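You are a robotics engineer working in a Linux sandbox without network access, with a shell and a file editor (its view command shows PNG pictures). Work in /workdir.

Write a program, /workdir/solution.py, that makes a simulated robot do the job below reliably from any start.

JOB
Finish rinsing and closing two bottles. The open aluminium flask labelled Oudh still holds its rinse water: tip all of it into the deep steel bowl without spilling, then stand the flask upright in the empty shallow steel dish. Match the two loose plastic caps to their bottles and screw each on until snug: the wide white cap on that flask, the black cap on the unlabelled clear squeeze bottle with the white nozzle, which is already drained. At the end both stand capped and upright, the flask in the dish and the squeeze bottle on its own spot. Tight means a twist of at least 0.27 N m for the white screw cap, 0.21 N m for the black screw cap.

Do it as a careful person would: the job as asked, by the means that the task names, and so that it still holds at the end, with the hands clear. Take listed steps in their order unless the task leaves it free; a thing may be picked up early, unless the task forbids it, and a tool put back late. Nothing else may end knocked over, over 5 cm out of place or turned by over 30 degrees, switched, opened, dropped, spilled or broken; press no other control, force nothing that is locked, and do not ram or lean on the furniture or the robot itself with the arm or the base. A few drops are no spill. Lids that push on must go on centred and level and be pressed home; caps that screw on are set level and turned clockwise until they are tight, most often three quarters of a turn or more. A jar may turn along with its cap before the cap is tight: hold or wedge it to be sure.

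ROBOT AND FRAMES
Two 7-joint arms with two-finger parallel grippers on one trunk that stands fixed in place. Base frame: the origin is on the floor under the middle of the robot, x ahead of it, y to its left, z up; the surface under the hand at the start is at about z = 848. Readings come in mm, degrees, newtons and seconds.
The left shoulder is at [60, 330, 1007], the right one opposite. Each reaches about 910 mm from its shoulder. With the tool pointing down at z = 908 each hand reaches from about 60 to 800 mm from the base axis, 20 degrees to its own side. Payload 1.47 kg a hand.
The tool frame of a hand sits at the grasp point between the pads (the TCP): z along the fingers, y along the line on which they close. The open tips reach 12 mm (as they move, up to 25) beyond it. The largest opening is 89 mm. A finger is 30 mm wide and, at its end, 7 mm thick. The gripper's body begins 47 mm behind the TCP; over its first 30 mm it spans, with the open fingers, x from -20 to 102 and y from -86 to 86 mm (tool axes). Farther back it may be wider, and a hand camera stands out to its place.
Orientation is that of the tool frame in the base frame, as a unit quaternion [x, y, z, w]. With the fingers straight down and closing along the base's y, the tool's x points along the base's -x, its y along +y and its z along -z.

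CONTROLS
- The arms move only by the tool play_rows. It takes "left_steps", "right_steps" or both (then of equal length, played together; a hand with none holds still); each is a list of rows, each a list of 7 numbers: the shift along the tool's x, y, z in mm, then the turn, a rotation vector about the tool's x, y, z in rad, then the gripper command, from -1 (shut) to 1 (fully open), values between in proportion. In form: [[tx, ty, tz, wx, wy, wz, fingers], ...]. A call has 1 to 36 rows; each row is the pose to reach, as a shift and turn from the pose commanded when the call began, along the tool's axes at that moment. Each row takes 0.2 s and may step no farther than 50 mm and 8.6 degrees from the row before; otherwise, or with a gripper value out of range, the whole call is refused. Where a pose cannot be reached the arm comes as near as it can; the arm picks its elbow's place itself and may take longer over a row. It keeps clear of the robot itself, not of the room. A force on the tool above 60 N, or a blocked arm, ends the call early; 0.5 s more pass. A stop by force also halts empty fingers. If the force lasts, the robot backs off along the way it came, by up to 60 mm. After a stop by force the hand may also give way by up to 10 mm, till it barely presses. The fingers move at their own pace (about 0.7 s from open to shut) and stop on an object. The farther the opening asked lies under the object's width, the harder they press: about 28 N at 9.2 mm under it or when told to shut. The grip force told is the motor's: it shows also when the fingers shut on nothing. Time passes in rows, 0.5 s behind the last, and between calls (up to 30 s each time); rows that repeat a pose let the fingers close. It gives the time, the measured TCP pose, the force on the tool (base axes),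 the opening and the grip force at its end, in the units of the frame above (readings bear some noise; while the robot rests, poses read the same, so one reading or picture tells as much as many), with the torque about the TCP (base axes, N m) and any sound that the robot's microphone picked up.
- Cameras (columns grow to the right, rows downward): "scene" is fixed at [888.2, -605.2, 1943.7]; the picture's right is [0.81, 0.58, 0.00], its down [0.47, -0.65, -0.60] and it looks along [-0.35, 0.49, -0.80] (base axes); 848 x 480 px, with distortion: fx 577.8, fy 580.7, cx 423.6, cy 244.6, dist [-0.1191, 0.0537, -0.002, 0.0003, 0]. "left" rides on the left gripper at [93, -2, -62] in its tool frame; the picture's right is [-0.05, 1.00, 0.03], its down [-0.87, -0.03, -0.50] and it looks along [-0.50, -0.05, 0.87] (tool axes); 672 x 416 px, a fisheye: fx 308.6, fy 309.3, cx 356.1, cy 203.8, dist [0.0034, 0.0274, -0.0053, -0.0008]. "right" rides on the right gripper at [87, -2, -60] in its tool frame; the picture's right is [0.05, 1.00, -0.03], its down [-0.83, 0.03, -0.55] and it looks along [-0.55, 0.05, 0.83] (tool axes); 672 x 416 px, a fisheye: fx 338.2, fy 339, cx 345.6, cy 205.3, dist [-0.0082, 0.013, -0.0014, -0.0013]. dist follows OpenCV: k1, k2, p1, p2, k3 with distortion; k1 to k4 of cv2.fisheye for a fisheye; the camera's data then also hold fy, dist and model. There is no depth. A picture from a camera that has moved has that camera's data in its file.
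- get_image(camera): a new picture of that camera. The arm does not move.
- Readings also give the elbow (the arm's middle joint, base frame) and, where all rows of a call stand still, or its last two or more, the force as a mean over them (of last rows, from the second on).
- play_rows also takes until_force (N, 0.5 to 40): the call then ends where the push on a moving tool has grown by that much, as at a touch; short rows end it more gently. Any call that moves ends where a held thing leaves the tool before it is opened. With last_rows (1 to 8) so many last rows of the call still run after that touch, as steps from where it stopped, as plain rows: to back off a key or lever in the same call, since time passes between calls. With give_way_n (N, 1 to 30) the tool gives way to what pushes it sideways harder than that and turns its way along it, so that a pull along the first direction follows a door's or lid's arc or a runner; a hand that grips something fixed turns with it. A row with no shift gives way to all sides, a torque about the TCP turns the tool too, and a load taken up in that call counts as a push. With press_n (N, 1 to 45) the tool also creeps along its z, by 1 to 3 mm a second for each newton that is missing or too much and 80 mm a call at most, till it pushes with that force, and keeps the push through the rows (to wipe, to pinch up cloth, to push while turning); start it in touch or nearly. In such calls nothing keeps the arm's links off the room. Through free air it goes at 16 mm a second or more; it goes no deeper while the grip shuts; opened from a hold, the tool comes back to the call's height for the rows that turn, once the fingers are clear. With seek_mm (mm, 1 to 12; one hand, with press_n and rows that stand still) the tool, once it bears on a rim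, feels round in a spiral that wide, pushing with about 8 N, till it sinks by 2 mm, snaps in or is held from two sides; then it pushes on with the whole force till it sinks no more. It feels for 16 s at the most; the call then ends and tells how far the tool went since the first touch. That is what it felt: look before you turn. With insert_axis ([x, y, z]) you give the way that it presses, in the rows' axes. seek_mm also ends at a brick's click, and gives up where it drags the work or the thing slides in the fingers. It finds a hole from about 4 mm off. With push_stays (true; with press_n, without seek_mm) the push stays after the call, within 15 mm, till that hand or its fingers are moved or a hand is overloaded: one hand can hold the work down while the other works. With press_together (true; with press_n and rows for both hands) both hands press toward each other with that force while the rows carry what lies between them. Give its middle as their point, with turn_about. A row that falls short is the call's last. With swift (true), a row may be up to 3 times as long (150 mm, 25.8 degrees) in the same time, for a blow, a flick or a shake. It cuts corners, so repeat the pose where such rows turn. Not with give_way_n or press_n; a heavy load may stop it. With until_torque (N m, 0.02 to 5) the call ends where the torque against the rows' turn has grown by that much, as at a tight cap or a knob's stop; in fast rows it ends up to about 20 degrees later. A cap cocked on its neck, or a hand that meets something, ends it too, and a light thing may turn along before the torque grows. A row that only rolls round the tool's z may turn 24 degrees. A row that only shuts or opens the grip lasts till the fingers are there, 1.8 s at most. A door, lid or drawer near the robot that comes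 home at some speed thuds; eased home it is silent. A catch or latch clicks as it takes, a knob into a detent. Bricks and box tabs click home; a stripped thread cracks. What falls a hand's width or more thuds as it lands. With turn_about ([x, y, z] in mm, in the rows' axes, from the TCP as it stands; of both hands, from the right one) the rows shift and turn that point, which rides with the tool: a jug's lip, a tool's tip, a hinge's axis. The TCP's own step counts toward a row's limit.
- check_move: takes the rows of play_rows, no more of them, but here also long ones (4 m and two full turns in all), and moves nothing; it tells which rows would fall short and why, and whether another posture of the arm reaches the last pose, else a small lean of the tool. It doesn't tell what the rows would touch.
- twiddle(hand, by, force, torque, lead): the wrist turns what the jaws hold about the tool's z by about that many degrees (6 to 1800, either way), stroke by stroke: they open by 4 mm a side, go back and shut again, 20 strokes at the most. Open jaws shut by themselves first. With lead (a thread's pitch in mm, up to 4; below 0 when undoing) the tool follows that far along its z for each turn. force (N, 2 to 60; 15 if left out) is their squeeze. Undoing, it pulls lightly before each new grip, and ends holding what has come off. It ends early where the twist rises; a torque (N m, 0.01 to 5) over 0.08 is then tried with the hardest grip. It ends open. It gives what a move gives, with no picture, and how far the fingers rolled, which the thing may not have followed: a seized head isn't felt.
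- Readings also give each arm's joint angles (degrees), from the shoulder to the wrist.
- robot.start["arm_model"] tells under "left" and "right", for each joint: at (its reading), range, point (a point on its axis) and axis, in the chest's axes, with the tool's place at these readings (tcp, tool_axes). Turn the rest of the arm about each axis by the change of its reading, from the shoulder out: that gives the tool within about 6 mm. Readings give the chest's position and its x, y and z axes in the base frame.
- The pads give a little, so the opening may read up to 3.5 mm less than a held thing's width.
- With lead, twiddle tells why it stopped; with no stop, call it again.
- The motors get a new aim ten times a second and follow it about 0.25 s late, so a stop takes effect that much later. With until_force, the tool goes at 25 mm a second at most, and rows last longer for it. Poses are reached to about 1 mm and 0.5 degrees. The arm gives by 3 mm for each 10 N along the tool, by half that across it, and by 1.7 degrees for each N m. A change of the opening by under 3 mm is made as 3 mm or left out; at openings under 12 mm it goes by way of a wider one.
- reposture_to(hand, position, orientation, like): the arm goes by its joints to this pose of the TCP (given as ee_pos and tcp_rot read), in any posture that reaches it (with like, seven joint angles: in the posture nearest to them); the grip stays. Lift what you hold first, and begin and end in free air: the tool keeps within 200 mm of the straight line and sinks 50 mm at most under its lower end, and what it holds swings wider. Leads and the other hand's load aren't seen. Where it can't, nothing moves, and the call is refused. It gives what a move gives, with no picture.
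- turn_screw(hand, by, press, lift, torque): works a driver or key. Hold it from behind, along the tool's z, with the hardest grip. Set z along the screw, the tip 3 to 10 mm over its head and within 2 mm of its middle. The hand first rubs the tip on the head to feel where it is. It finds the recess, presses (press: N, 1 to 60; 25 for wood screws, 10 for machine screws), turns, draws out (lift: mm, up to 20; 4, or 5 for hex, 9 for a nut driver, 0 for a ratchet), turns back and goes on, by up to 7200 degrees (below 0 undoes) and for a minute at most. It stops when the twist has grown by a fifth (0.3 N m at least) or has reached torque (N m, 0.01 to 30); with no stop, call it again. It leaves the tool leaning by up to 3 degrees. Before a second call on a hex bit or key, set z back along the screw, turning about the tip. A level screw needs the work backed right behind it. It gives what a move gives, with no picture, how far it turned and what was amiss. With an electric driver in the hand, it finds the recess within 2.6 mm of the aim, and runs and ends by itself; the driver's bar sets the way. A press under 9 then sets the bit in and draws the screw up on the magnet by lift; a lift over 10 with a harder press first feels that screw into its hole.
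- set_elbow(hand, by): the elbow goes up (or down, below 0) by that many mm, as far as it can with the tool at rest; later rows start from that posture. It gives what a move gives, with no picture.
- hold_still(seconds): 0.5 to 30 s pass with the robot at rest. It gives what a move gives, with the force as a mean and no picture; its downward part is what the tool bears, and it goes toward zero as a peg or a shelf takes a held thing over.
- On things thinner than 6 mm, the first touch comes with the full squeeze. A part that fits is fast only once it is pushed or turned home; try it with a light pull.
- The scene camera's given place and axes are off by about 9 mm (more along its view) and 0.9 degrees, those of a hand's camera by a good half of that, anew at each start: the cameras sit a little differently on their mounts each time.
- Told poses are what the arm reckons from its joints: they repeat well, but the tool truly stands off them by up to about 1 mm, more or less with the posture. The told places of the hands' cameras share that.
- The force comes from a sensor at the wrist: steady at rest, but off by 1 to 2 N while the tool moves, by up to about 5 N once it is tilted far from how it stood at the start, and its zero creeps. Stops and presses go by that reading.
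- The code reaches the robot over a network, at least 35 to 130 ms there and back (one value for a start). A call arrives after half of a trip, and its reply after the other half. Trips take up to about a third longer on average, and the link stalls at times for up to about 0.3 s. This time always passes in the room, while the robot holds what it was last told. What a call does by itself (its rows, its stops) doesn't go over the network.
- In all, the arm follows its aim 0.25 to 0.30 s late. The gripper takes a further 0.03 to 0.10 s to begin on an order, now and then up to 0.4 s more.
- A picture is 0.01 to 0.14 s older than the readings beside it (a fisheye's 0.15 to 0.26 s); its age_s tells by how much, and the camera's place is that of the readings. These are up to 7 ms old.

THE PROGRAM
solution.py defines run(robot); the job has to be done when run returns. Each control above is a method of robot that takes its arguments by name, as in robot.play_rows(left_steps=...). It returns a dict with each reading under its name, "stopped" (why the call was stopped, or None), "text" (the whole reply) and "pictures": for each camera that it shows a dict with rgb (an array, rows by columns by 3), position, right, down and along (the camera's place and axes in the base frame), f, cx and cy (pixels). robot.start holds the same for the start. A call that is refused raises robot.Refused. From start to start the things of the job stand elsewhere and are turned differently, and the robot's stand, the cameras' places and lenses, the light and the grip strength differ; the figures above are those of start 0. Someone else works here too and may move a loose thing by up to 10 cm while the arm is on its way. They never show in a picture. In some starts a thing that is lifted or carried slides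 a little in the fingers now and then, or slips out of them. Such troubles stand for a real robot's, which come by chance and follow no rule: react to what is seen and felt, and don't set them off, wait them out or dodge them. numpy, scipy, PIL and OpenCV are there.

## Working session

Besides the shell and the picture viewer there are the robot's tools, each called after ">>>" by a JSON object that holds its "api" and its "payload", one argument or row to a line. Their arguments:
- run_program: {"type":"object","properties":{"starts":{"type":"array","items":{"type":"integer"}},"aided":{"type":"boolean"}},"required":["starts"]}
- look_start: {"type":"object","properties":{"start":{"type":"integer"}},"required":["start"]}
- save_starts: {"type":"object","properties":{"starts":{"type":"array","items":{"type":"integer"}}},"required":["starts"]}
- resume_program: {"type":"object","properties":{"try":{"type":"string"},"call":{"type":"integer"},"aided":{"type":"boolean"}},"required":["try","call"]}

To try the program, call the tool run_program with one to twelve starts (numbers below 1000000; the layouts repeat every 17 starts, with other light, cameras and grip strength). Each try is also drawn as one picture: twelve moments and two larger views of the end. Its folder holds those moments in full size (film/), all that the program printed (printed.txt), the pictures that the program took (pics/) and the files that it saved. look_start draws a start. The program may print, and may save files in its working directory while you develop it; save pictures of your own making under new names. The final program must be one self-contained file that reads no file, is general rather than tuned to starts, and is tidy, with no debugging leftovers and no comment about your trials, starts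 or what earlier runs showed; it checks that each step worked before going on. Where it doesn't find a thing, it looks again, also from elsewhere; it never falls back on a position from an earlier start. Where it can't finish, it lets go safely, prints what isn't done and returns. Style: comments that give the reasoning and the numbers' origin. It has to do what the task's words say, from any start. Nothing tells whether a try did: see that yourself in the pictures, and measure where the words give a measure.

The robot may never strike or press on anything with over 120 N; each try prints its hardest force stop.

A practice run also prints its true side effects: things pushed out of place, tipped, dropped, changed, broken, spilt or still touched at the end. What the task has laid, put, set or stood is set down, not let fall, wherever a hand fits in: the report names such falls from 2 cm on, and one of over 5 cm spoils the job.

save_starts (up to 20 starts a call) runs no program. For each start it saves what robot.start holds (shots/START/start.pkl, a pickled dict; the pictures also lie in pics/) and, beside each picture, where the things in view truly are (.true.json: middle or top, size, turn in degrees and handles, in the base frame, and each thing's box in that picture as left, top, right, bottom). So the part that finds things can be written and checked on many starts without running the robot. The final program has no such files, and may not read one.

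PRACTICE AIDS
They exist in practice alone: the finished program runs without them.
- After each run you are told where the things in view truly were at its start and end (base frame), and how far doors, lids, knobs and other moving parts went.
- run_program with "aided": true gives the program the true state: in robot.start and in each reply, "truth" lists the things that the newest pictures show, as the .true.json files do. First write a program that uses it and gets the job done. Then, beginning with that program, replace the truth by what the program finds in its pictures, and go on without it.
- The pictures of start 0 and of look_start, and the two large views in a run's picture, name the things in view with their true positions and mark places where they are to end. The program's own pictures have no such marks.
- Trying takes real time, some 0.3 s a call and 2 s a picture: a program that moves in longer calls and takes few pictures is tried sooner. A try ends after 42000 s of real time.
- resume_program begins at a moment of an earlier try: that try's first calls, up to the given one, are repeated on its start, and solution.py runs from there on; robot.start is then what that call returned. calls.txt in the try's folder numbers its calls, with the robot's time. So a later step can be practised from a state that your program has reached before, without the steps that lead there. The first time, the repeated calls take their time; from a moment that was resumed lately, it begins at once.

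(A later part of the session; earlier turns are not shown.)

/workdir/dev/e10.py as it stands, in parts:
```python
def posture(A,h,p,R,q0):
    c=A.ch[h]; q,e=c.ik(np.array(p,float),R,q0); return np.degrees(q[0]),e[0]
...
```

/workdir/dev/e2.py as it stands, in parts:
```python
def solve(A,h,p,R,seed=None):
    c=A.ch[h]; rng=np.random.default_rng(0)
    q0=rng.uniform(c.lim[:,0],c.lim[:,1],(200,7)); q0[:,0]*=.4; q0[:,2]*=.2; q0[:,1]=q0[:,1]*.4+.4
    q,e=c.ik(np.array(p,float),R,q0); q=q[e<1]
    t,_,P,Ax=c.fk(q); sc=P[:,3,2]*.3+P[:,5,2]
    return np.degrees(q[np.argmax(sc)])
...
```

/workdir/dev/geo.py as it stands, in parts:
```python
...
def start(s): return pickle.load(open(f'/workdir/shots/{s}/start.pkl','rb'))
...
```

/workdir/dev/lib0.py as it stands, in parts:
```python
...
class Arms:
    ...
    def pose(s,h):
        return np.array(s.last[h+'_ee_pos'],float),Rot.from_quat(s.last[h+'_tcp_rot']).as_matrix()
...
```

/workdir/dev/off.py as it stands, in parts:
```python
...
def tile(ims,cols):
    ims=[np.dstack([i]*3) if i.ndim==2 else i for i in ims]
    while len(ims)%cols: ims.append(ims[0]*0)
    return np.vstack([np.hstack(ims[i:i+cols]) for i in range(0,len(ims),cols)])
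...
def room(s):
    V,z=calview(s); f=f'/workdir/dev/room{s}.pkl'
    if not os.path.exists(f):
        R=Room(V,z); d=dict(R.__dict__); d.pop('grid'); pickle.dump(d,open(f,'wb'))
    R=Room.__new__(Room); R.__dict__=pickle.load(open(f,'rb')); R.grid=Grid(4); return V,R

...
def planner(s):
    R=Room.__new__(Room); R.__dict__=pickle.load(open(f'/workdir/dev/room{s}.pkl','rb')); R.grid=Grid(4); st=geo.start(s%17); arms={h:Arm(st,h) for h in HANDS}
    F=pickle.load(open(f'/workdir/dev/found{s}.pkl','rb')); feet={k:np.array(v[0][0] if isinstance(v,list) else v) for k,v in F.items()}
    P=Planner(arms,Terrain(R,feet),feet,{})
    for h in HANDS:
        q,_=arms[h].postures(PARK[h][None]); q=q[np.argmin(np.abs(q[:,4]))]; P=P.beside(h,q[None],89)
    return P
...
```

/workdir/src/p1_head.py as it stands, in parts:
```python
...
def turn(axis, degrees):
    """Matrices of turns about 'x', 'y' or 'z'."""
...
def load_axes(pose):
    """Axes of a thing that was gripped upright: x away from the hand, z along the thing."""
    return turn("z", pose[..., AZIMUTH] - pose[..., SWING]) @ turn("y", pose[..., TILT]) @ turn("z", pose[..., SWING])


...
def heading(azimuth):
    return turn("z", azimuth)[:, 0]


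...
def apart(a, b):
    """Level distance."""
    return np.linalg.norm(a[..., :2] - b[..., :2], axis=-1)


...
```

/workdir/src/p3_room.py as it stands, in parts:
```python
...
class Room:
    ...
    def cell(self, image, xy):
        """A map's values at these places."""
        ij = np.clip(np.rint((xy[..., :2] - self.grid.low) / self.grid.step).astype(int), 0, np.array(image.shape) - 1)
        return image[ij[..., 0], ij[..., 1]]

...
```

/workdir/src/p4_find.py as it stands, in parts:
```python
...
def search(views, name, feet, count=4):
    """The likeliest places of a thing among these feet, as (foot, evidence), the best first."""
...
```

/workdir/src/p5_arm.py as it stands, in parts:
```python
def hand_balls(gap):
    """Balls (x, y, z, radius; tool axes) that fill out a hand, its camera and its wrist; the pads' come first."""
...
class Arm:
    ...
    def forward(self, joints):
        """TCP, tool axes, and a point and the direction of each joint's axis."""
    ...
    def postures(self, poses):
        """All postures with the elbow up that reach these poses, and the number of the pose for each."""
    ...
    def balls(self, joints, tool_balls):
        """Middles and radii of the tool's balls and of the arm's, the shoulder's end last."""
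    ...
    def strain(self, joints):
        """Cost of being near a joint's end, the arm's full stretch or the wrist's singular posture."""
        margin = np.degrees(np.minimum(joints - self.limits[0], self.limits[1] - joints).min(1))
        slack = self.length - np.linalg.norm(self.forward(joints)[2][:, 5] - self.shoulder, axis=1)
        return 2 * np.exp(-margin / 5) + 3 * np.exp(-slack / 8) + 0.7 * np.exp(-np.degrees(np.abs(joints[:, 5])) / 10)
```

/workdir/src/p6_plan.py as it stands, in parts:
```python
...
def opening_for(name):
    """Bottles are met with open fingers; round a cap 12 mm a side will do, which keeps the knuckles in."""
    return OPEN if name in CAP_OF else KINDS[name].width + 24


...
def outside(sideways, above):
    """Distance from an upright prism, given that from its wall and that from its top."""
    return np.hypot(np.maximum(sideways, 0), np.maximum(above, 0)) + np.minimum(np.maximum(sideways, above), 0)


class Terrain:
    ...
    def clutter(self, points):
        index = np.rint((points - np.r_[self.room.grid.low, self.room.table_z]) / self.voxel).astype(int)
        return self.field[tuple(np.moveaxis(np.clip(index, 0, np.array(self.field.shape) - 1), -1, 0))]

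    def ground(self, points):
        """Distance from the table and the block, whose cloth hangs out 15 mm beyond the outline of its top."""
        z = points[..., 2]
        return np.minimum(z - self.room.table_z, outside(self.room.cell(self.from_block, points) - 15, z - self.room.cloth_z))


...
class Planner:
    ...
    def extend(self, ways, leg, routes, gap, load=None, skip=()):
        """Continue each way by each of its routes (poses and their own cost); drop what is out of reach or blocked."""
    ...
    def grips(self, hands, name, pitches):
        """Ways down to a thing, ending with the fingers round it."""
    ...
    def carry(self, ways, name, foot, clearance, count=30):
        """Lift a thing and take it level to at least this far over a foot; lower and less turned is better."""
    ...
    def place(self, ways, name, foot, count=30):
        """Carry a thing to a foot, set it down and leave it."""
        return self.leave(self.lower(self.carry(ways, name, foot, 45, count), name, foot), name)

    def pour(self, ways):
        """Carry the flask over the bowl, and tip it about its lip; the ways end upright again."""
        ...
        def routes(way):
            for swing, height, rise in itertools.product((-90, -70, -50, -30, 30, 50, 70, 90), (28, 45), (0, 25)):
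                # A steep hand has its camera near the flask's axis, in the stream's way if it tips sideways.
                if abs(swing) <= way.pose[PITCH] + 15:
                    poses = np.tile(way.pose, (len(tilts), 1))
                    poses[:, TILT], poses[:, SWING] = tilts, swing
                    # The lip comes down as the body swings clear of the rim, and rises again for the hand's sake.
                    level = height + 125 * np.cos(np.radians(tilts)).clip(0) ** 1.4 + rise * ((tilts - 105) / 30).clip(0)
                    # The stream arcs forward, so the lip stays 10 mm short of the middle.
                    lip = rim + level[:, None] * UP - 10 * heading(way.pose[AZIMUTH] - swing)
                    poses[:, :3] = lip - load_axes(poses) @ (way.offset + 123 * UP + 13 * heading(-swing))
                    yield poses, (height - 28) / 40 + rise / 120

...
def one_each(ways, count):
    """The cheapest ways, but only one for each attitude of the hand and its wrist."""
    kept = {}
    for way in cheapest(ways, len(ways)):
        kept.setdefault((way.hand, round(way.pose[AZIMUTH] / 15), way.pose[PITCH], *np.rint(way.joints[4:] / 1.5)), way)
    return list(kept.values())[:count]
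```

View /workdir/dev/m.png

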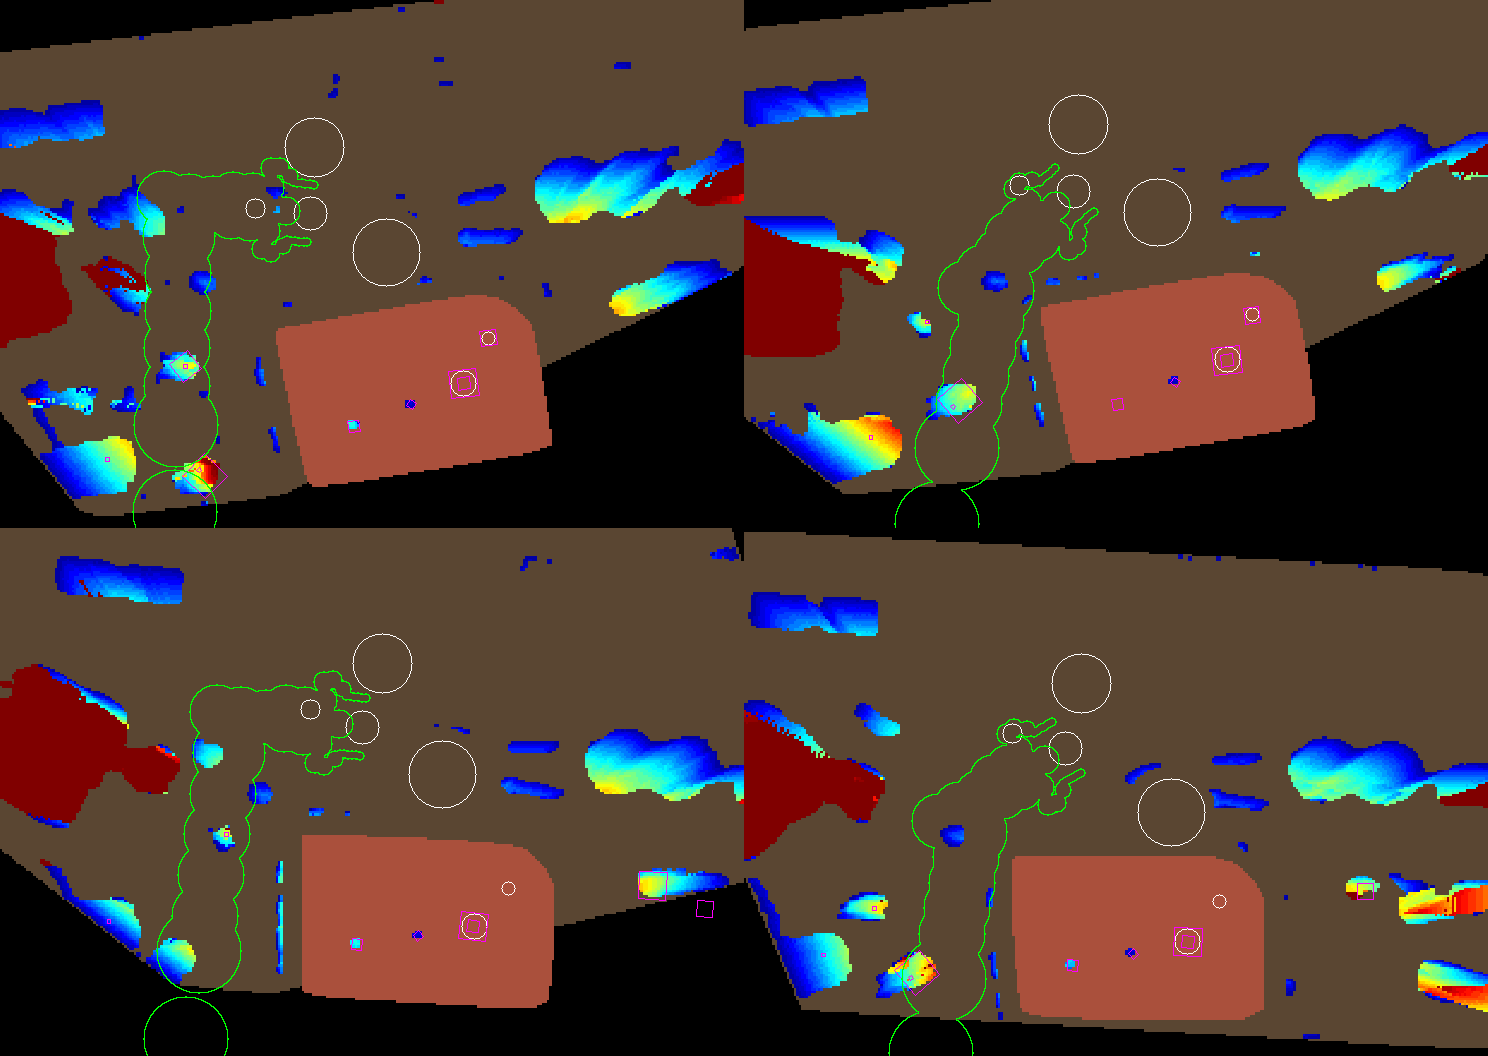

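```bash
cd /workdir; cat >> dev/off.py <<'EOF'

def explain(P,w,name,loadlegs=('cross','tip')):
    for n,poses,J in w.legs:
        arm=P.arms[w.hand]; gap=opening_for(name) if n in('grip','approach','leave') else KINDS[name].width
        c,r=arm.balls(J,hand_balls(gap))
        if n in loadlegs:
            h,sz=np.array(KINDS[name].balls).T; c=np.hstack([c,poses[:,None,:3]+(w.offset+h[:,None]*UP)@load_axes(poses).transpose(0,2,1)]); r=np.r_[r,sz]
        g=(P.terrain.ground(c)-r); cl=P.terrain.clutter(c)-r
        th={k:min((outside(apart(c,f)-R,c[...,2]-f[2]-t)-r).min() for R,t in KINDS[k].tiers) for k,f in P.feet.items() if k!=name}; k=min(th,key=th.get)
        o,orr=P.bodies[OTHER[w.hand]]; ot=((cdist(c.reshape(-1,3),o)-orr).min(1).reshape(len(c),-1)-r).min()
        print('    %-8s ground %4.0f(b%d) clutter %4.0f(b%d) %s %4.0f other %4.0f strain %.2f'%(n,g.min(),g.min(0).argmin(),cl.min(),cl.min(0).argmin(),k,th[k],ot,arm.strain(J).max()),np.round(poses[-1]).astype(int),np.round(np.degrees(J[-1])).astype(int))
EOF
python - <<'EOF'
s=open('/workdir/src/p5_arm.py').read()
s=s.replace('''the arm's full stretch or the wrist's singular posture."""''','''the arm's full stretch or the wrist's singular posture, and of an elbow swung out."""''')
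s=s.replace('''        return 2 * np.exp(-margin / 5) + 3 * np.exp(-slack / 8) + 0.7 * np.exp(-np.degrees(np.abs(joints[:, 5])) / 10)''','''        elbow, wrist = np.degrees(np.abs(joints[:, [2, 5]])).T
        return 2 * np.exp(-margin / 5) + 3 * np.exp(-slack / 8) + 0.7 * np.exp(-wrist / 10) + (elbow / 60) ** 2''')
open('/workdir/src/p5_arm.py','w').write(s)
EOF
cat > dev/t.py <<'EOF'
exec(open('/workdir/dev/off.py').read())
for s in (0,1,4,13,2,3):
    P=planner(s); print(s)
    g=P.grips(HANDS,'flask',(58,67,76,85))
    p=P.pour(g)
    d=P.place(p,'flask',P.feet['dish']+4*UP); print(len(g),len(p),len(d),[(int(w.leg('tip')[0][6]),int(w.pose[3]),int(w.pose[4]),round(float(w.cost),1)) for w in p])
    for w in (d or p or g)[:1]: print(w.hand,w.cost); explain(P,w,'flask')
EOF
python dev/t.py
```

```text
0
28 10 125 [(30, -78, 76, 8.0), (30, -63, 76, 8.1), (30, -78, 76, 8.1), (30, -63, 76, 8.3), (30, -93, 76, 9.1), (30, -93, 76, 9.1), (30, -96, 67, 9.5), (30, -108, 76, 10.5), (30, -111, 58, 32.1), (30, -114, 58, 86.6)]
left 10.491291696323161
    grip     ground   40(b0) clutter    1(b37) white cap   25 other  541 strain 0.04 [704 109 775 -96  67   0   0] [   1   68    0   61   69   80 -128]
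    approach ground   65(b1) clutter    7(b37) dish   50 other  542 strain 0.24 [ 710  169 1068  -96   67    0    0] [  -6   48   -1   52   66   98 -104]
    lift     ground  109(b15) clutter   47(b36) bowl   96 other  531 strain 0.01 [704 109 963 -96  67   0   0] [   0   49   -1   66   67   86 -115]
    cross    ground   85(b43) clutter  110(b36) bowl  115 other  453 strain 0.00 [639 -17 963 -96  67   0   0] [  11   37    3   85   72   71 -118]
    tip      ground    1(b30) clutter   24(b36) bottle   13 other  180 strain 1.78 [662  13 913 -96  67 135  30] [ 97  80 -78 103   4  21 -74]
    lift     ground  118(b1) clutter  147(b42) bowl  172 other  450 strain 0.00 [639 -17 988 -96  67   0   0] [  12   35    3   84   72   72 -115]
    cross    ground  119(b43) clutter  124(b42) bowl  140 other  466 strain 0.02 [812 102 988 -66  67   0   0] [   7   48   -3   66   79   56 -104]
    lower    ground   40(b1) clutter   22(b17) dish   23 other  520 strain 0.06 [812 102 779 -66  67   0   0] [   5   69    1   59   87   52 -121]
    leave    ground   69(b1) clutter   34(b15) dish   52 other  522 strain 0.02 [ 787  156 1068  -66   67    0    0] [  3  37  -4  71  75  63 -99]
1
27 12 115 [(30, -93, 67, 3.6), (30, -99, 67, 3.8), (50, -69, 67, 4.6), (30, -93, 76, 5.1), (30, -78, 76, 5.1), (50, -63, 67, 5.4), (50, -63, 67, 5.6), (30, -39, 58, 5.6), (30, -24, 58, 6.1), (50, -63, 76, 6.1), (50, -72, 58, 6.5), (30, -54, 58, 8.0)]
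left 4.325126782523463
    grip     ground   40(b0) clutter   38(b33) white cap   39 other  501 strain 0.02 [737  75 765 -48  67   0   0] [  14   51    0   92  127   39 -149]
    approach ground   41(b17) clutter   45(b35) bowl   55 other  500 strain 0.03 [ 697  119 1057  -48   67    0    0] [  13   12    0  108   94   32 -110]
    lift     ground   62(b25) clutter   85(b35) bowl   68 other  496 strain 0.03 [737  75 903 -48  67   0   0] [  15   35    1   97  115   33 -133]
    cross    ground   84(b43) clutter  109(b35) bowl   65 other  482 strain 0.04 [707 -62 903 -93  67   0   0] [  16   57    1   61   74   68 -113]
    tip      ground   29(b30) clutter   62(b36) bottle   13 other  226 strain 1.70 [727 -30 903 -93  67 135  30] [ 81  85 -78  74   6  36 -73]
    lift     ground   94(b1) clutter  170(b0) bowl  122 other  473 strain 0.03 [707 -62 928 -93  67   0   0] [  16   55    0   61   74   69 -111]
    cross    ground  110(b43) clutter  149(b35) bowl   90 other  494 strain 0.05 [849  68 928 -48  67   0   0] [  15   54   -2   64   93   32 -107]
    lower    ground   40(b1) clutter   95(b35) dish   23 other  504 strain 0.21 [849  68 769 -48  67   0   0] [  13   73    2   53  104   32 -122]
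    leave    ground   69(b1) clutter   70(b35) dish   52 other  503 strain 0.06 [ 809  113 1057  -48   67    0    0] [ 12  34  -2  79  83  35 -97]
4
26 3 26 [(-30, 66, 58, 8.0), (-30, 81, 58, 9.4), (-50, 69, 58, 26.4)]
right 8.71750504055931
    grip     ground   41(b0) clutter   52(b26) bowl   10 other  515 strain 0.94 [728   9 768  96  58   0   0] [  13   77    0   42   64   70 -113]
    approach ground   66(b0) clutter   65(b26) bowl   24 other  516 strain 3.01 [ 735  -50 1060   96   58    0    0] [  6  64  -1  22  59  92 -87]
    lift     ground   99(b14) clutter  114(b26) bowl   65 other  509 strain 0.40 [728   9 906  96  58   0   0] [  13   61   -1   49   62   75 -105]
    cross    ground   70(b43) clutter  121(b43) bowl   65 other  504 strain 0.02 [ 647 -123  906   66   58    0    0] [  10   22   -2  112   86   47 -123]
    tip      ground   12(b14) clutter   24(b37) bowl   29 other  218 strain 1.29 [ 651 -161  904   66   58  135  -30] [ 84  73 -68  94 -22  55 -48]
    lift     ground   84(b0) clutter  154(b27) bowl  121 other  504 strain 0.01 [ 647 -123  931   66   58    0    0] [  10   20   -3  112   83   47 -120]
    cross    ground  100(b43) clutter  137(b43) bowl   90 other  471 strain 0.07 [831 -21 931  51  58   0   0] [ 21  54  -6  62  75  31 -87]
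    lower    ground   40(b0) clutter   63(b28) dish   23 other  477 strain 0.26 [831 -21 772  51  58   0   0] [  18   72    1   53   85   26 -104]
    leave    ground   70(b0) clutter   73(b28) bowl   43 other  492 strain 0.09 [ 793  -68 1060   51   58    0    0] [ 19  34  -7  75  66  37 -80]
13
43 0 0 []
left 0.10783900568361071
    grip     ground   41(b0) clutter   70(b35) dish   42 other  503 strain 0.01 [689  89 763 -60  58   0   0] [  13   45    0   99  104   40 -138]
    approach ground   46(b17) clutter   54(b35) white cap   57 other  503 strain 0.02 [ 659  141 1055  -60   58    0    0] [  12    9   -6  109   72   47 -100]
2
81 12 250 [(70, 72, 67, 1.7), (-50, 60, 58, 1.7), (-30, 48, 67, 1.8), (50, 3, 58, 1.8), (30, 18, 67, 1.8), (70, 57, 67, 1.8), (-50, 75, 58, 1.9), (-50, 60, 58, 1.9), (50, 3, 58, 1.9), (50, -12, 58, 1.9), (-30, 57, 58, 1.9), (70, 72, 67, 1.9)]
right 2.0969833500326844
    grip     ground   41(b0) clutter   40(b3) dish   27 other  546 strain 0.00 [ 555 -158  772   60   58    0    0] [ -8  48   0 123 -74 -55  11]
    approach ground   66(b0) clutter   44(b36) dish   49 other  520 strain 0.02 [ 525 -210 1064   60   58    0    0] [  -8    9   -8  114 -111  -63   67]
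    lift     ground  105(b0) clutter   65(b36) bowl   83 other  530 strain 0.00 [ 555 -158  910   60   58    0    0] [ -7  26  -1 123 -89 -52  36]
    cross    ground   83(b43) clutter   69(b36) bowl   65 other  441 strain 0.03 [578 -15 910  60  58   0   0] [  4  30   7 117 -76 -39  37]
    tip      ground   51(b43) clutter   86(b30) bowl   24 other  299 strain 0.56 [592 -53 907  60  58 135 -50] [ 50  35   0 111 -98  84  -1]
    lift     ground   98(b1) clutter  135(b36) bowl  121 other  432 strain 0.03 [578 -15 935  60  58   0   0] [  4  28   8 115 -82 -38  45]
    cross    ground  109(b43) clutter  134(b36) bowl   90 other  435 strain 0.03 [ 444 -140  935   60   58    0    0] [ -7   7  -1 149 -84 -52  28]
    lower    ground   40(b0) clutter   60(b13) dish   23 other  501 strain 0.01 [ 444 -140  776   60   58    0    0] [ -6  41   1 149 -59 -62 -11]
    leave    ground   70(b0) clutter   60(b36) dish   53 other  490 strain 0.03 [ 414 -192 1064   60   58    0    0] [ -11  -12   -6  138 -112  -61   63]
3
86 12 243 [(50, -27, 58, 1.7), (-30, 60, 58, 1.8), (-50, 48, 58, 1.8), (50, -12, 58, 1.9), (70, 45, 67, 1.9), (-50, 48, 58, 1.9), (-30, 60, 58, 2.1), (50, -12, 58, 2.1), (50, -39, 58, 2.2), (-30, 60, 67, 2.3), (-70, 18, 58, 2.3), (70, 42, 58, 2.3)]
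right 2.291597847384468
    grip     ground   41(b0) clutter   51(b3) dish   27 other  517 strain 0.04 [ 530 -198  782   60   58    0    0] [   0   22    0  137  105   50 -155]
    approach ground   66(b0) clutter   62(b1) dish   50 other  482 strain 0.02 [ 500 -250 1072   60   58    0    0] [  -6  -22   -5  138   65   60 -104]
    lift     ground  100(b15) clutter  100(b1) bowl   79 other  506 strain 0.01 [ 530 -198  920   60   58    0    0] [   0   -1    0  141   88   47 -130]
    cross    ground   43(b43) clutter  122(b43) bowl   65 other  501 strain 0.03 [614 -94 920  60  58   0   0] [   8   15    7  121   94   36 -125]
    tip      ground   22(b7) clutter   74(b30) bowl   29 other  260 strain 0.62 [ 614 -133  918   60   58  135  -30] [ 76  57 -47  87 -41  77 -37]
    lift     ground   68(b1) clutter  135(b42) bowl  121 other  501 strain 0.03 [614 -94 945  60  58   0   0] [   9   12    7  121   91   36 -120]
    cross    ground   76(b43) clutter  143(b42) bowl   90 other  501 strain 0.02 [ 425 -171  945   90   58    0    0] [  -2   -8   -3  143   63   71 -131]
    lower    ground   40(b0) clutter   60(b15) dish   23 other  508 strain 0.05 [ 425 -171  786   90   58    0    0] [  -1   18   -1  141   76   61 -156]
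    leave    ground   70(b0) clutter   72(b35) dish   53 other  492 strain 0.03 [ 425 -231 1072   90   58    0    0] [  -7  -17   -9  131   53   88 -118]
```

```bash
cd /workdir; python - <<'EOF'
s=open('/workdir/src/p6_plan.py').read()
s=s.replace('''            for swing, height, rise in itertools.product((-90, -70, -50, -30, 30, 50, 70, 90), (28, 45), (0, 25)):''','''            swings = (-90, -75, -60, -40, 40, 60, 75, 90)
            for swing, (height, rise), short in itertools.product(swings, ((28, 10), (28, 35), (45, 25)), (10, 26)):''')
s=s.replace('''so the lip stays 10 mm short of the middle.''','''so the lip stays short of the middle.''').replace("- 10 * heading(way.pose[AZIMUTH] - swing)","- short * heading(way.pose[AZIMUTH] - swing)")
s=s.replace("yield poses, (height - 28) / 40 + rise / 120","yield poses, height / 50 + rise / 200 + short / 80 - 0.7")
open('/workdir/src/p6_plan.py','w').write(s)
EOF
python dev/t.py | grep -v "lift\|leave"
```

```text
0
28 9 119 [(40, -63, 76, 8.5), (40, -63, 76, 8.7), (40, -78, 76, 11.6), (40, -78, 76, 11.8), (40, -93, 76, 11.9), (40, -93, 76, 12.0), (40, -81, 58, 12.3), (40, -81, 67, 13.4), (40, -81, 67, 13.7)]
left 12.968997499324747
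    grip     ground   41(b0) clutter   16(b19) dish   26 other  533 strain 0.01 [704 109 776 -96  58   0   0] [   3   63    0   65   62   73 -125]
    approach ground   66(b1) clutter   32(b36) dish   51 other  534 strain 0.41 [ 710  169 1068  -96   58    0    0] [  -4   47   -2   48   58   96 -101]
    cross    ground   58(b43) clutter   93(b43) bowl   65 other  456 strain 0.01 [638 -18 914 -81  58   0   0] [  16   31    4   98   77   48 -116]
    tip      ground   12(b31) clutter   -8(b37) bottle    3 other  195 strain 2.08 [666  29 912 -81  58 135  40] [ 99  97 -84 104  11  20 -64]
    cross    ground   89(b43) clutter  115(b42) bowl   90 other  470 strain 0.03 [812 101 939 -66  58   0   0] [  9  51  -3  63  70  53 -98]
    lower    ground   40(b1) clutter   31(b17) dish   23 other  517 strain 0.07 [812 101 780 -66  58   0   0] [   7   67    1   59   76   48 -111]
1
27 12 151 [(40, -78, 67, 3.3), (40, -93, 67, 3.4), (40, -84, 58, 4.2), (40, -63, 67, 4.4), (-60, -3, 58, 4.7), (40, -63, 67, 4.7), (40, -99, 67, 4.7), (40, -69, 67, 4.9), (40, -78, 76, 5.4), (40, -63, 76, 5.4), (40, -93, 76, 5.6), (-40, 18, 58, 6.2)]
left 3.927061671030238
    grip     ground   40(b0) clutter   38(b33) white cap   39 other  501 strain 0.02 [737  75 765 -48  67   0   0] [  14   51    0   92  127   39 -149]
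    approach ground   41(b17) clutter   45(b35) bowl   55 other  500 strain 0.03 [ 697  119 1057  -48   67    0    0] [  13   12    0  108   94   32 -110]
    cross    ground   78(b15) clutter  116(b35) bowl   65 other  471 strain 0.02 [705 -62 903 -78  67   0   0] [  19   46    2   80   87   50 -119]
    tip      ground   33(b31) clutter   47(b36) bowl   15 other  235 strain 2.04 [731 -14 896 -78  67 135  40] [ 84  95 -84  81  20  28 -73]
    cross    ground  109(b15) clutter  149(b35) bowl   90 other  476 strain 0.05 [849  68 928 -48  67   0   0] [  16   54   -3   64   94   32 -107]
    lower    ground   40(b1) clutter   95(b35) dish   23 other  503 strain 0.21 [849  68 769 -48  67   0   0] [  14   73    1   53  104   32 -122]
4
26 2 20 [(40, -99, 58, 11.1), (-40, 51, 58, 16.0)]
left 12.724386389118072
    grip     ground   41(b0) clutter    6(b37) dish   31 other  509 strain 0.01 [727  21 768 -84  58   0   0] [  12   63    0   67   74   57 -120]
    approach ground   66(b1) clutter   25(b37) dish   58 other  510 strain 0.01 [ 721   81 1060  -84   58    0    0] [  9  37  -5  68  64  74 -98]
    cross    ground   70(b43) clutter   99(b36) bowl   65 other  400 strain 0.01 [ 651 -112  906  -99   58    0    0] [  23   51    1   67   65   64 -108]
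    tip      ground    5(b36) clutter   -8(b37) bottle    4 other  214 strain 2.49 [692 -76 904 -99  58 135  40] [ 93 103 -87  92  29   9 -78]
    cross    ground  100(b43) clutter  128(b37) bowl   90 other  411 strain 0.18 [831 -12 931 -54  58   0   0] [ 23  58  -7  55  73  34 -84]
    lower    ground   40(b1) clutter   48(b38) dish   23 other  464 strain 0.81 [831 -12 772 -54  58   0   0] [ 21  77  -1  44  80  29 -97]
13
43 0 0 []
left 0.10783900568361071
    grip     ground   41(b0) clutter   70(b35) dish   42 other  503 strain 0.01 [689  89 763 -60  58   0   0] [  13   45    0   99  104   40 -138]
    approach ground   46(b17) clutter   54(b35) white cap   57 other  503 strain 0.02 [ 659  141 1055  -60   58    0    0] [  12    9   -6  109   72   47 -100]
2
81 12 261 [(-40, 48, 58, 1.4), (60, 72, 67, 1.5), (60, 57, 67, 1.5), (40, 18, 58, 1.5), (40, 15, 58, 1.5), (60, 42, 58, 1.6), (-40, 45, 58, 1.6), (60, 57, 58, 1.7), (60, 72, 67, 1.7), (-40, 45, 58, 1.8), (-40, 63, 67, 1.8), (60, 57, 58, 1.8)]
right 1.9018019099661756
    grip     ground   41(b0) clutter   34(b3) dish   30 other  534 strain 0.00 [ 554 -157  772   48   58    0    0] [ -2  45   0 134 -51 -57   1]
    approach ground   66(b0) clutter   47(b1) dish   50 other  511 strain 0.01 [ 513 -202 1064   48   58    0    0] [  -9   -2   -4  127 -106  -51   70]
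    cross    ground   83(b43) clutter  117(b43) bowl   65 other  431 strain 0.04 [577 -14 910  48  58   0   0] [ 10  24   8 130 -44 -35  18]
    tip      ground   82(b7) clutter   81(b30) bowl   27 other  228 strain 0.40 [576 -53 908  48  58 135 -40] [ 58  52  -8  80 -67  99 -20]
    cross    ground  109(b43) clutter  134(b36) bowl   90 other  427 strain 0.06 [ 444 -140  935   63   58    0    0] [-11   9   3 147 -88 -53  29]
    lower    ground   40(b0) clutter   59(b15) dish   23 other  502 strain 0.01 [ 444 -140  776   63   58    0    0] [-10  41   4 147 -65 -59 -10]
3
86 12 231 [(-40, 36, 58, 1.7), (40, 3, 58, 1.7), (-40, 48, 67, 1.7), (75, 60, 67, 1.7), (60, 45, 67, 1.8), (-40, 42, 58, 1.8), (60, 33, 58, 1.9), (60, 42, 58, 2.0), (-40, 33, 58, 2.0), (60, 45, 58, 2.0), (75, 75, 67, 2.0), (40, 3, 58, 2.1)]
right 2.318393142304493
    grip     ground   40(b0) clutter   43(b19) white cap   25 other  526 strain 0.15 [ 529 -198  781   60   67    0    0] [  -5   26    0  137  107   61 -162]
    approach ground   65(b0) clutter   62(b1) dish   49 other  480 strain 0.08 [ 499 -250 1072   60   67    0    0] [ -10  -21   -5  141   75   65 -113]
    cross    ground   43(b43) clutter  116(b35) bowl   65 other  505 strain 0.02 [614 -95 919  60  67   0   0] [   5   16    7  123  106   44 -137]
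    tip      ground   21(b30) clutter   74(b45) bowl   20 other  479 strain 0.03 [555 -79 916  60  67 135  75] [ -8  44   9 101  80  98  -7]
    cross    ground   76(b43) clutter  115(b35) bowl   90 other  505 strain 0.02 [ 425 -172  944   90   67    0    0] [  -6   -3   -2  143   69   78 -139]
    lower    ground   40(b0) clutter   52(b15) dish   23 other  514 strain 0.15 [ 425 -172  785   90   67    0    0] [  -6   24   -1  139   77   70 -162]
```

```bash
cd /workdir; cat > dev/t.py <<'EOF'
exec(open('/workdir/dev/off.py').read())
def pour(self, ways):
    radius, depth = KINDS["bowl"].tiers[0]
    rim = self.feet["bowl"] + depth * UP
    tilts = np.arange(15, 136, 15.0); tilts[-1]=132
    g=np.array(np.gradient(self.terrain.from_block)); away=np.r_[[self.terrain.room.cell(x,rim) for x in g],0]; away/=np.linalg.norm(away)
    def routes(way):
        for swing,drift,(height,rise) in itertools.product((-90,-70,-50,-30,30,50,70,90),(-90,-60,-30,0,30,60,90),((28,20),(50,10),(70,0),(90,0))):
            if abs(swing) <= way.pose[PITCH] + 15:
                poses = np.tile(way.pose, (len(tilts), 1))
                poses[:, TILT], poses[:, SWING] = tilts, swing
                poses[:,AZIMUTH]+=drift*(tilts/132)**2
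                level = height + (153-height) * np.cos(np.radians(tilts)).clip(0) ** 1.4 + rise * ((tilts - 105) / 30).clip(0)
                lip = rim + level[:, None] * UP + 16*away - 8*turn('z',poses[:,AZIMUTH]-swing)[:,:,0]
                poses[:, :3] = lip - load_axes(poses) @ (way.offset + 123 * UP + 13 * heading(-swing))
                yield poses, height / 50-.56
    over = one_each(self.carry(ways, "flask", rim, 28), 60)
    return self.extend(over, "tip", routes, KINDS["flask"].width, load="flask")
for s in (13,0,4,1):
    P=planner(s); t=time.time()
    g=P.grips(HANDS,'flask',(58,67,76,85)); c0={(w.hand,w.pose[3],w.pose[4],w.joints[5]>0):w.cost for w in g}
    p=pour(P,g); print(s,len(p),time.time()-t)
    seen=set()
    for w in p:
        T=w.leg('tip'); lip=T[5,:3]+load_axes(T[5])@(w.offset+123*UP+13*heading(-T[0,6])); lv=round(lip[2]-P.feet['bowl'][2]-65); k=(w.hand,T[0,6],lv)
        if k in seen: continue
        seen.add(k); G=w.leg('grip')[0]
        if len(seen)<12: print('  ',w.hand,'%.1f (grip %.1f)'%(w.cost,c0[(w.hand,G[3],G[4],w.postures('grip')[0][5]>0)]),'pitch',T[0,4],'swing',T[0,6],'az',w.leg('cross')[-1][3],'->',T[-1,3],'level',lv,np.round(np.degrees(w.joints)))
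    explain(P,p[0],'flask')
EOF
python dev/t.py
```

```text
13 250 2.8927087783813477
   right 2.3 (grip 0.6) pitch 58.0 swing 30.0 az 129.0 -> 159.0 level 50 [ 65.  73. -47.  60. -27.  92. -87.]
   left 2.5 (grip 0.3) pitch 67.0 swing 30.0 az -75.0 -> -165.0 level 90 [  40.   44.  -13.  106.  -24.  -44. -135.]
   right 2.6 (grip 0.6) pitch 58.0 swing 30.0 az 129.0 -> 159.0 level 28 [ 64.  74. -47.  59. -26.  92. -87.]
   right 2.8 (grip 0.6) pitch 58.0 swing 30.0 az 129.0 -> 159.0 level 70 [ 65.  71. -47.  60. -28.  92. -88.]
   left 2.9 (grip 0.3) pitch 67.0 swing 30.0 az -75.0 -> -165.0 level 70 [  39.   46.  -12.  106.  -22.  -46. -137.]
   right 3.0 (grip 0.6) pitch 58.0 swing -30.0 az 69.0 -> 39.0 level 90 [ 70.  71. -53.  63. -20. 100. -44.]
   right 3.2 (grip 0.6) pitch 58.0 swing -30.0 az 54.0 -> 54.0 level 70 [ 80.  65. -56.  85. -26.  78. -41.]
   right 3.4 (grip 0.6) pitch 58.0 swing 30.0 az 129.0 -> 159.0 level 90 [ 65.  69. -47.  61. -29.  93. -89.]
   left 3.5 (grip 0.5) pitch 67.0 swing 30.0 az -78.0 -> -168.0 level 50 [  28.   48.    2.  104.  -25.  -44. -146.]
   left 3.9 (grip 0.8) pitch 58.0 swing -30.0 az 33.0 -> 63.0 level 90 [-13.  68.  59. 110. -27. -34. 119.]
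   left 3.9 (grip 0.8) pitch 58.0 swing 50.0 az -12.0 -> -102.0 level 90 [  48.   33.   -6.  110. -142.   54.   16.]
    grip     ground   41(b0) clutter   27(b26) dish   26 other  463 strain 0.01 [692  78 763  84  58   0   0] [  22   62    0   69   80   49 -120]
    approach ground   66(b0) clutter   47(b26) bowl   40 other  442 strain 0.01 [ 686   18 1055   84   58    0    0] [ 20  32  -7  76  66  64 -96]
    lift     ground   87(b14) clutter   94(b26) bowl   79 other  447 strain 0.01 [692  78 901  84  58   0   0] [  24   47   -3   75   74   53 -108]
    cross    ground   38(b43) clutter   94(b43) bowl   65 other  456 strain 0.02 [589 -96 901 129  58   0   0] [   8   51   -5   65   49  103 -131]
    tip      ground   29(b30) clutter   44(b43) bowl   22 other  276 strain 0.94 [ 631 -124  887  159   58  132   30] [ 65  73 -47  60 -27  92 -87]
0 529 3.288767099380493
   left 4.0 (grip 1.5) pitch 58.0 swing 30.0 az -69.0 -> -159.0 level 90 [  61.   64.  -56.  102.  -14.  -59. -103.]
   left 4.0 (grip 1.4) pitch 58.0 swing 30.0 az -66.0 -> -156.0 level 70 [ 67.  72. -63. 103.  -8. -58. -96.]
   left 4.8 (grip 1.4) pitch 58.0 swing 30.0 az -66.0 -> -156.0 level 50 [ 66.  72. -61. 102.  -7. -59. -98.]
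   left 5.5 (grip 1.5) pitch 58.0 swing -70.0 az 6.0 -> -54.0 level 90 [ 15.  61.  -9.  71.  96. 107.   5.]
   left 6.1 (grip 1.4) pitch 58.0 swing -50.0 az 9.0 -> 39.0 level 90 [-32.  82.  79.  99. 158.  17. -94.]
   left 6.2 (grip 4.9) pitch 76.0 swing 30.0 az -63.0 -> -153.0 level 28 [  10.   44.   19.  107.   -8.  -30. -165.]
   left 8.9 (grip 4.9) pitch 76.0 swing -30.0 az -93.0 -> -3.0 level 90 [ 21.  55. -13.  57.  68.  97.  37.]
   left 10.6 (grip 8.5) pitch 58.0 swing 50.0 az -51.0 -> -111.0 level 50 [  21.   35.   10.  109. -171.   52.   24.]
   left 10.7 (grip 8.5) pitch 58.0 swing 50.0 az -51.0 -> -81.0 level 70 [  35.   37.    6.  106. -125.   66.    3.]
   left 11.0 (grip 8.5) pitch 58.0 swing 50.0 az -51.0 -> -81.0 level 90 [  31.   34.   10.  107. -126.   66.    0.]
   left 11.5 (grip 8.5) pitch 58.0 swing 50.0 az -51.0 -> -111.0 level 28 [  25.   37.    5.  109. -170.   53.   26.]
    grip     ground   41(b0) clutter   15(b18) dish   28 other  525 strain 0.00 [703 109 776 -84  58   0   0] [   4   55    0   81   72   61 -128]
    approach ground   66(b1) clutter   21(b36) dish   53 other  523 strain 0.01 [ 697  169 1068  -84   58    0    0] [   0   30   -5   76   62   81 -103]
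    lift     ground   94(b15) clutter   48(b36) bowl   76 other  517 strain 0.00 [703 109 914 -84  58   0   0] [   5   40   -2   84   68   66 -116]
    cross    ground   58(b43) clutter   93(b43) bowl   65 other  448 strain 0.03 [637 -18 914 -69  58   0   0] [  19   27    5  105   88   35 -118]
    tip      ground   27(b36) clutter   84(b38) bowl   26 other  322 strain 0.87 [ 699  -25  930 -159   58  132   30] [  61   64  -56  102  -14  -59 -103]
4 437 2.9738197326660156
   right 4.5 (grip 2.7) pitch 58.0 swing -30.0 az -6.0 -> 84.0 level 70 [ 37.  36.  -3. 103. -93.  70. -19.]
   right 4.5 (grip 2.7) pitch 58.0 swing -30.0 az -6.0 -> 84.0 level 50 [ 37.  37.  -4. 103. -93.  70. -18.]
   right 4.6 (grip 2.7) pitch 58.0 swing -50.0 az -21.0 -> 69.0 level 70 [  37.   31.   -8.  117. -122.   65.   10.]
   right 4.6 (grip 2.7) pitch 58.0 swing -50.0 az -21.0 -> 69.0 level 90 [  36.   28.   -7.  117. -122.   64.    8.]
   right 4.7 (grip 2.7) pitch 58.0 swing -50.0 az -21.0 -> 69.0 level 50 [  38.   33.  -10.  116. -122.   65.   12.]
   right 4.7 (grip 2.7) pitch 58.0 swing -30.0 az -6.0 -> 84.0 level 28 [ 38.  39.  -5. 102. -93.  69. -17.]
   left 4.8 (grip 2.2) pitch 58.0 swing 30.0 az -69.0 -> -159.0 level 90 [  64.   70.  -55.   87.   -8.  -45. -102.]
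   right 4.8 (grip 2.7) pitch 58.0 swing -30.0 az -6.0 -> 84.0 level 90 [ 36.  34.  -2. 104. -93.  70. -21.]
   right 4.9 (grip 2.7) pitch 58.0 swing -50.0 az -21.0 -> 9.0 level 28 [ 42.  71.  -5.  52. -66. 112. -19.]
   right 5.0 (grip 2.7) pitch 58.0 swing 30.0 az -36.0 -> -6.0 level 70 [-26.  78.  60.  58.  16.  90.  49.]
   right 5.0 (grip 2.7) pitch 58.0 swing 30.0 az -21.0 -> -21.0 level 50 [-37.  71.  61.  83.  23.  66.  46.]
    grip     ground    1(b34) clutter   38(b27) white cap   35 other  337 strain 0.14 [723  19 768 -36  58   0   0] [ 41  70   0  55 -68  63 116]
    approach ground   12(b33) clutter   35(b35) bowl   46 other  173 strain 0.24 [ 674   54 1060  -36   58    0    0] [ 46  47   4  52 -62  81  95]
    lift     ground   53(b25) clutter   52(b35) bowl   72 other  275 strain 0.05 [723  19 906 -36  58   0   0] [ 40  55   2  60 -66  68 107]
    cross    ground   65(b26) clutter  110(b35) bowl   65 other  282 strain 0.07 [ 644 -117  906   -6   58    0    0] [  30   18   -7  118 -111   25  131]
    tip      ground   12(b43) clutter   58(b43) bowl   25 other  373 strain 0.11 [ 681 -163  903   84   58  132  -30] [ 37  36  -3 103 -93  70 -19]
1 836 3.4977312088012695
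   left 1.7 (grip 0.3) pitch 67.0 swing 30.0 az -48.0 -> -138.0 level 28 [ 62.  72. -55.  85.  -6. -27. -97.]
   left 1.9 (grip 0.3) pitch 67.0 swing 30.0 az -63.0 -> -153.0 level 70 [  30.   57.   -5.   83.  -13.  -31. -143.]
   left 2.0 (grip 0.3) pitch 67.0 swing 30.0 az -78.0 -> -138.0 level 50 [  55.   63.  -36.   85.   12.  -27. -131.]
   left 2.3 (grip 0.3) pitch 67.0 swing 30.0 az -63.0 -> -153.0 level 90 [  29.   54.   -4.   84.  -13.  -30. -144.]
   left 3.2 (grip 0.2) pitch 58.0 swing -50.0 az -18.0 -> 42.0 level 50 [ 29.  49.   1.  86. 155.  44. -18.]
   left 3.2 (grip 0.2) pitch 58.0 swing -70.0 az -30.0 -> -30.0 level 90 [-1. 63. 31. 74. 89. 65. -3.]
   left 3.3 (grip 0.2) pitch 58.0 swing -70.0 az -30.0 -> -30.0 level 70 [-1. 66. 31. 72. 88. 65. -4.]
   left 3.5 (grip 0.2) pitch 58.0 swing -70.0 az -30.0 -> -30.0 level 50 [-1. 67. 31. 71. 88. 65. -5.]
   left 3.5 (grip 0.2) pitch 58.0 swing -50.0 az -18.0 -> 42.0 level 70 [ 31.  48.  -1.  86. 155.  44. -16.]
   left 3.7 (grip 0.2) pitch 58.0 swing -50.0 az -24.0 -> 36.0 level 90 [ 28.  46.   1.  87. 144.  45. -10.]
   left 3.7 (grip 0.2) pitch 58.0 swing -50.0 az -24.0 -> 36.0 level 28 [ 24.  51.   7.  85. 144.  46. -15.]
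    grip     ground   40(b0) clutter   38(b33) white cap   39 other  501 strain 0.02 [737  75 765 -48  67   0   0] [  14   51    0   92  127   39 -149]
    approach ground   41(b17) clutter   45(b35) bowl   55 other  500 strain 0.03 [ 697  119 1057  -48   67    0    0] [  13   12    0  108   94   32 -110]
    lift     ground   62(b25) clutter   85(b35) bowl   68 other  496 strain 0.03 [737  75 903 -48  67   0   0] [  15   35    1   97  115   33 -133]
    cross    ground   63(b27) clutter  124(b35) bowl   65 other  394 strain 0.10 [702 -64 903 -48  67   0   0] [  27   39    4   89  130   20 -141]
    tip      ground   26(b36) clutter   86(b15) bowl   13 other  305 strain 1.07 [ 765  -54  877 -138   67  132   30] [ 62  72 -55  85  -6 -27 -97]
```

```bash
cd /workdir; cat > dev/t.py <<'EOF'
exec(open('/workdir/dev/off.py').read())
import re
st=geo.start(3); arm=Arm(st,'right')
L=[l for l in open('/workdir/runs/005_start3/printed.txt') if ' q [' in l and 'right [' in l]
Q=np.radians([eval(re.search(r' q (\[.*?\])',l).group(1)) for l in L])
q=Q[:1].copy()
import types
for k in range(1,len(Q)):
    t,R,_,_=arm.forward(Q[k:k+1]); t0,R0,_,_=arm.forward(q)
    w=Rotation.from_matrix(R[0]@R0[0].T).as_rotvec()
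    for u in np.linspace(0,1,9)[1:]:
        Ru=Rotation.from_rotvec(w*u).as_matrix()@R0[0]
        tool_axes=lambda p:Ru[None]
        q,ok=arm.solve(q,np.r_[t0[0]+(t[0]-t0[0])*u,0,0,0,0][None],3)
    print(np.round(np.degrees(Q[k])),np.round(np.degrees(q[0])))
EOF
python dev/t.py
```

```text
[  47.   22.    3.  148. -108.   73.  170.] [  48.   22.    2.  148. -108.   72.  170.]
[  40.   30.   -3.  140. -119.   68.  171.] [  41.   30.   -4.  139. -119.   68.  171.]
[  40.   30.   -3.  140. -119.   68.  171.] [  41.   30.   -4.  139. -119.   68.  171.]
[  41.   26.   -6.  128. -114.   59.  121.] [  42.   26.   -7.  127. -114.   59.  122.]
[  42.   26.   -8.  129. -116.   59.  103.] [  43.   27.  -10.  129. -116.   58.  104.]
[  42.   28.  -10.  128. -117.   58.   90.] [  44.   28.  -11.  128. -117.   58.   90.]
[  43.   28.  -11.  128. -118.   58.   80.] [  44.   28.  -12.  128. -117.   57.   81.]
[  43.   28.  -12.  128. -118.   57.   70.] [  45.   28.  -13.  128. -118.   56.   71.]
[  44.   28.  -12.  127. -117.   57.   59.] [  46.   28.  -14.  127. -116.   56.   59.]
[  44.   27.  -13.  126. -116.   55.   48.] [  46.   27.  -15.  126. -116.   55.   48.]
[  45.   26.  -14.  125. -115.   54.   35.] [  47.   26.  -16.  125. -115.   54.   36.]
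[  46.   25.  -14.  124. -114.   54.   23.] [  48.   25.  -17.  124. -113.   53.   24.]
[  46.   24.  -15.  123. -112.   53.   11.] [  49.   25.  -17.  123. -112.   52.   12.]
[  47.   25.  -15.  121. -110.   53.   -1.] [  50.   25.  -18.  121. -110.   52.   -1.]
[  50.   24.    5.  150. -104.   76.  174.] [  56.   24.   -0.  150. -103.   74.  174.]
```

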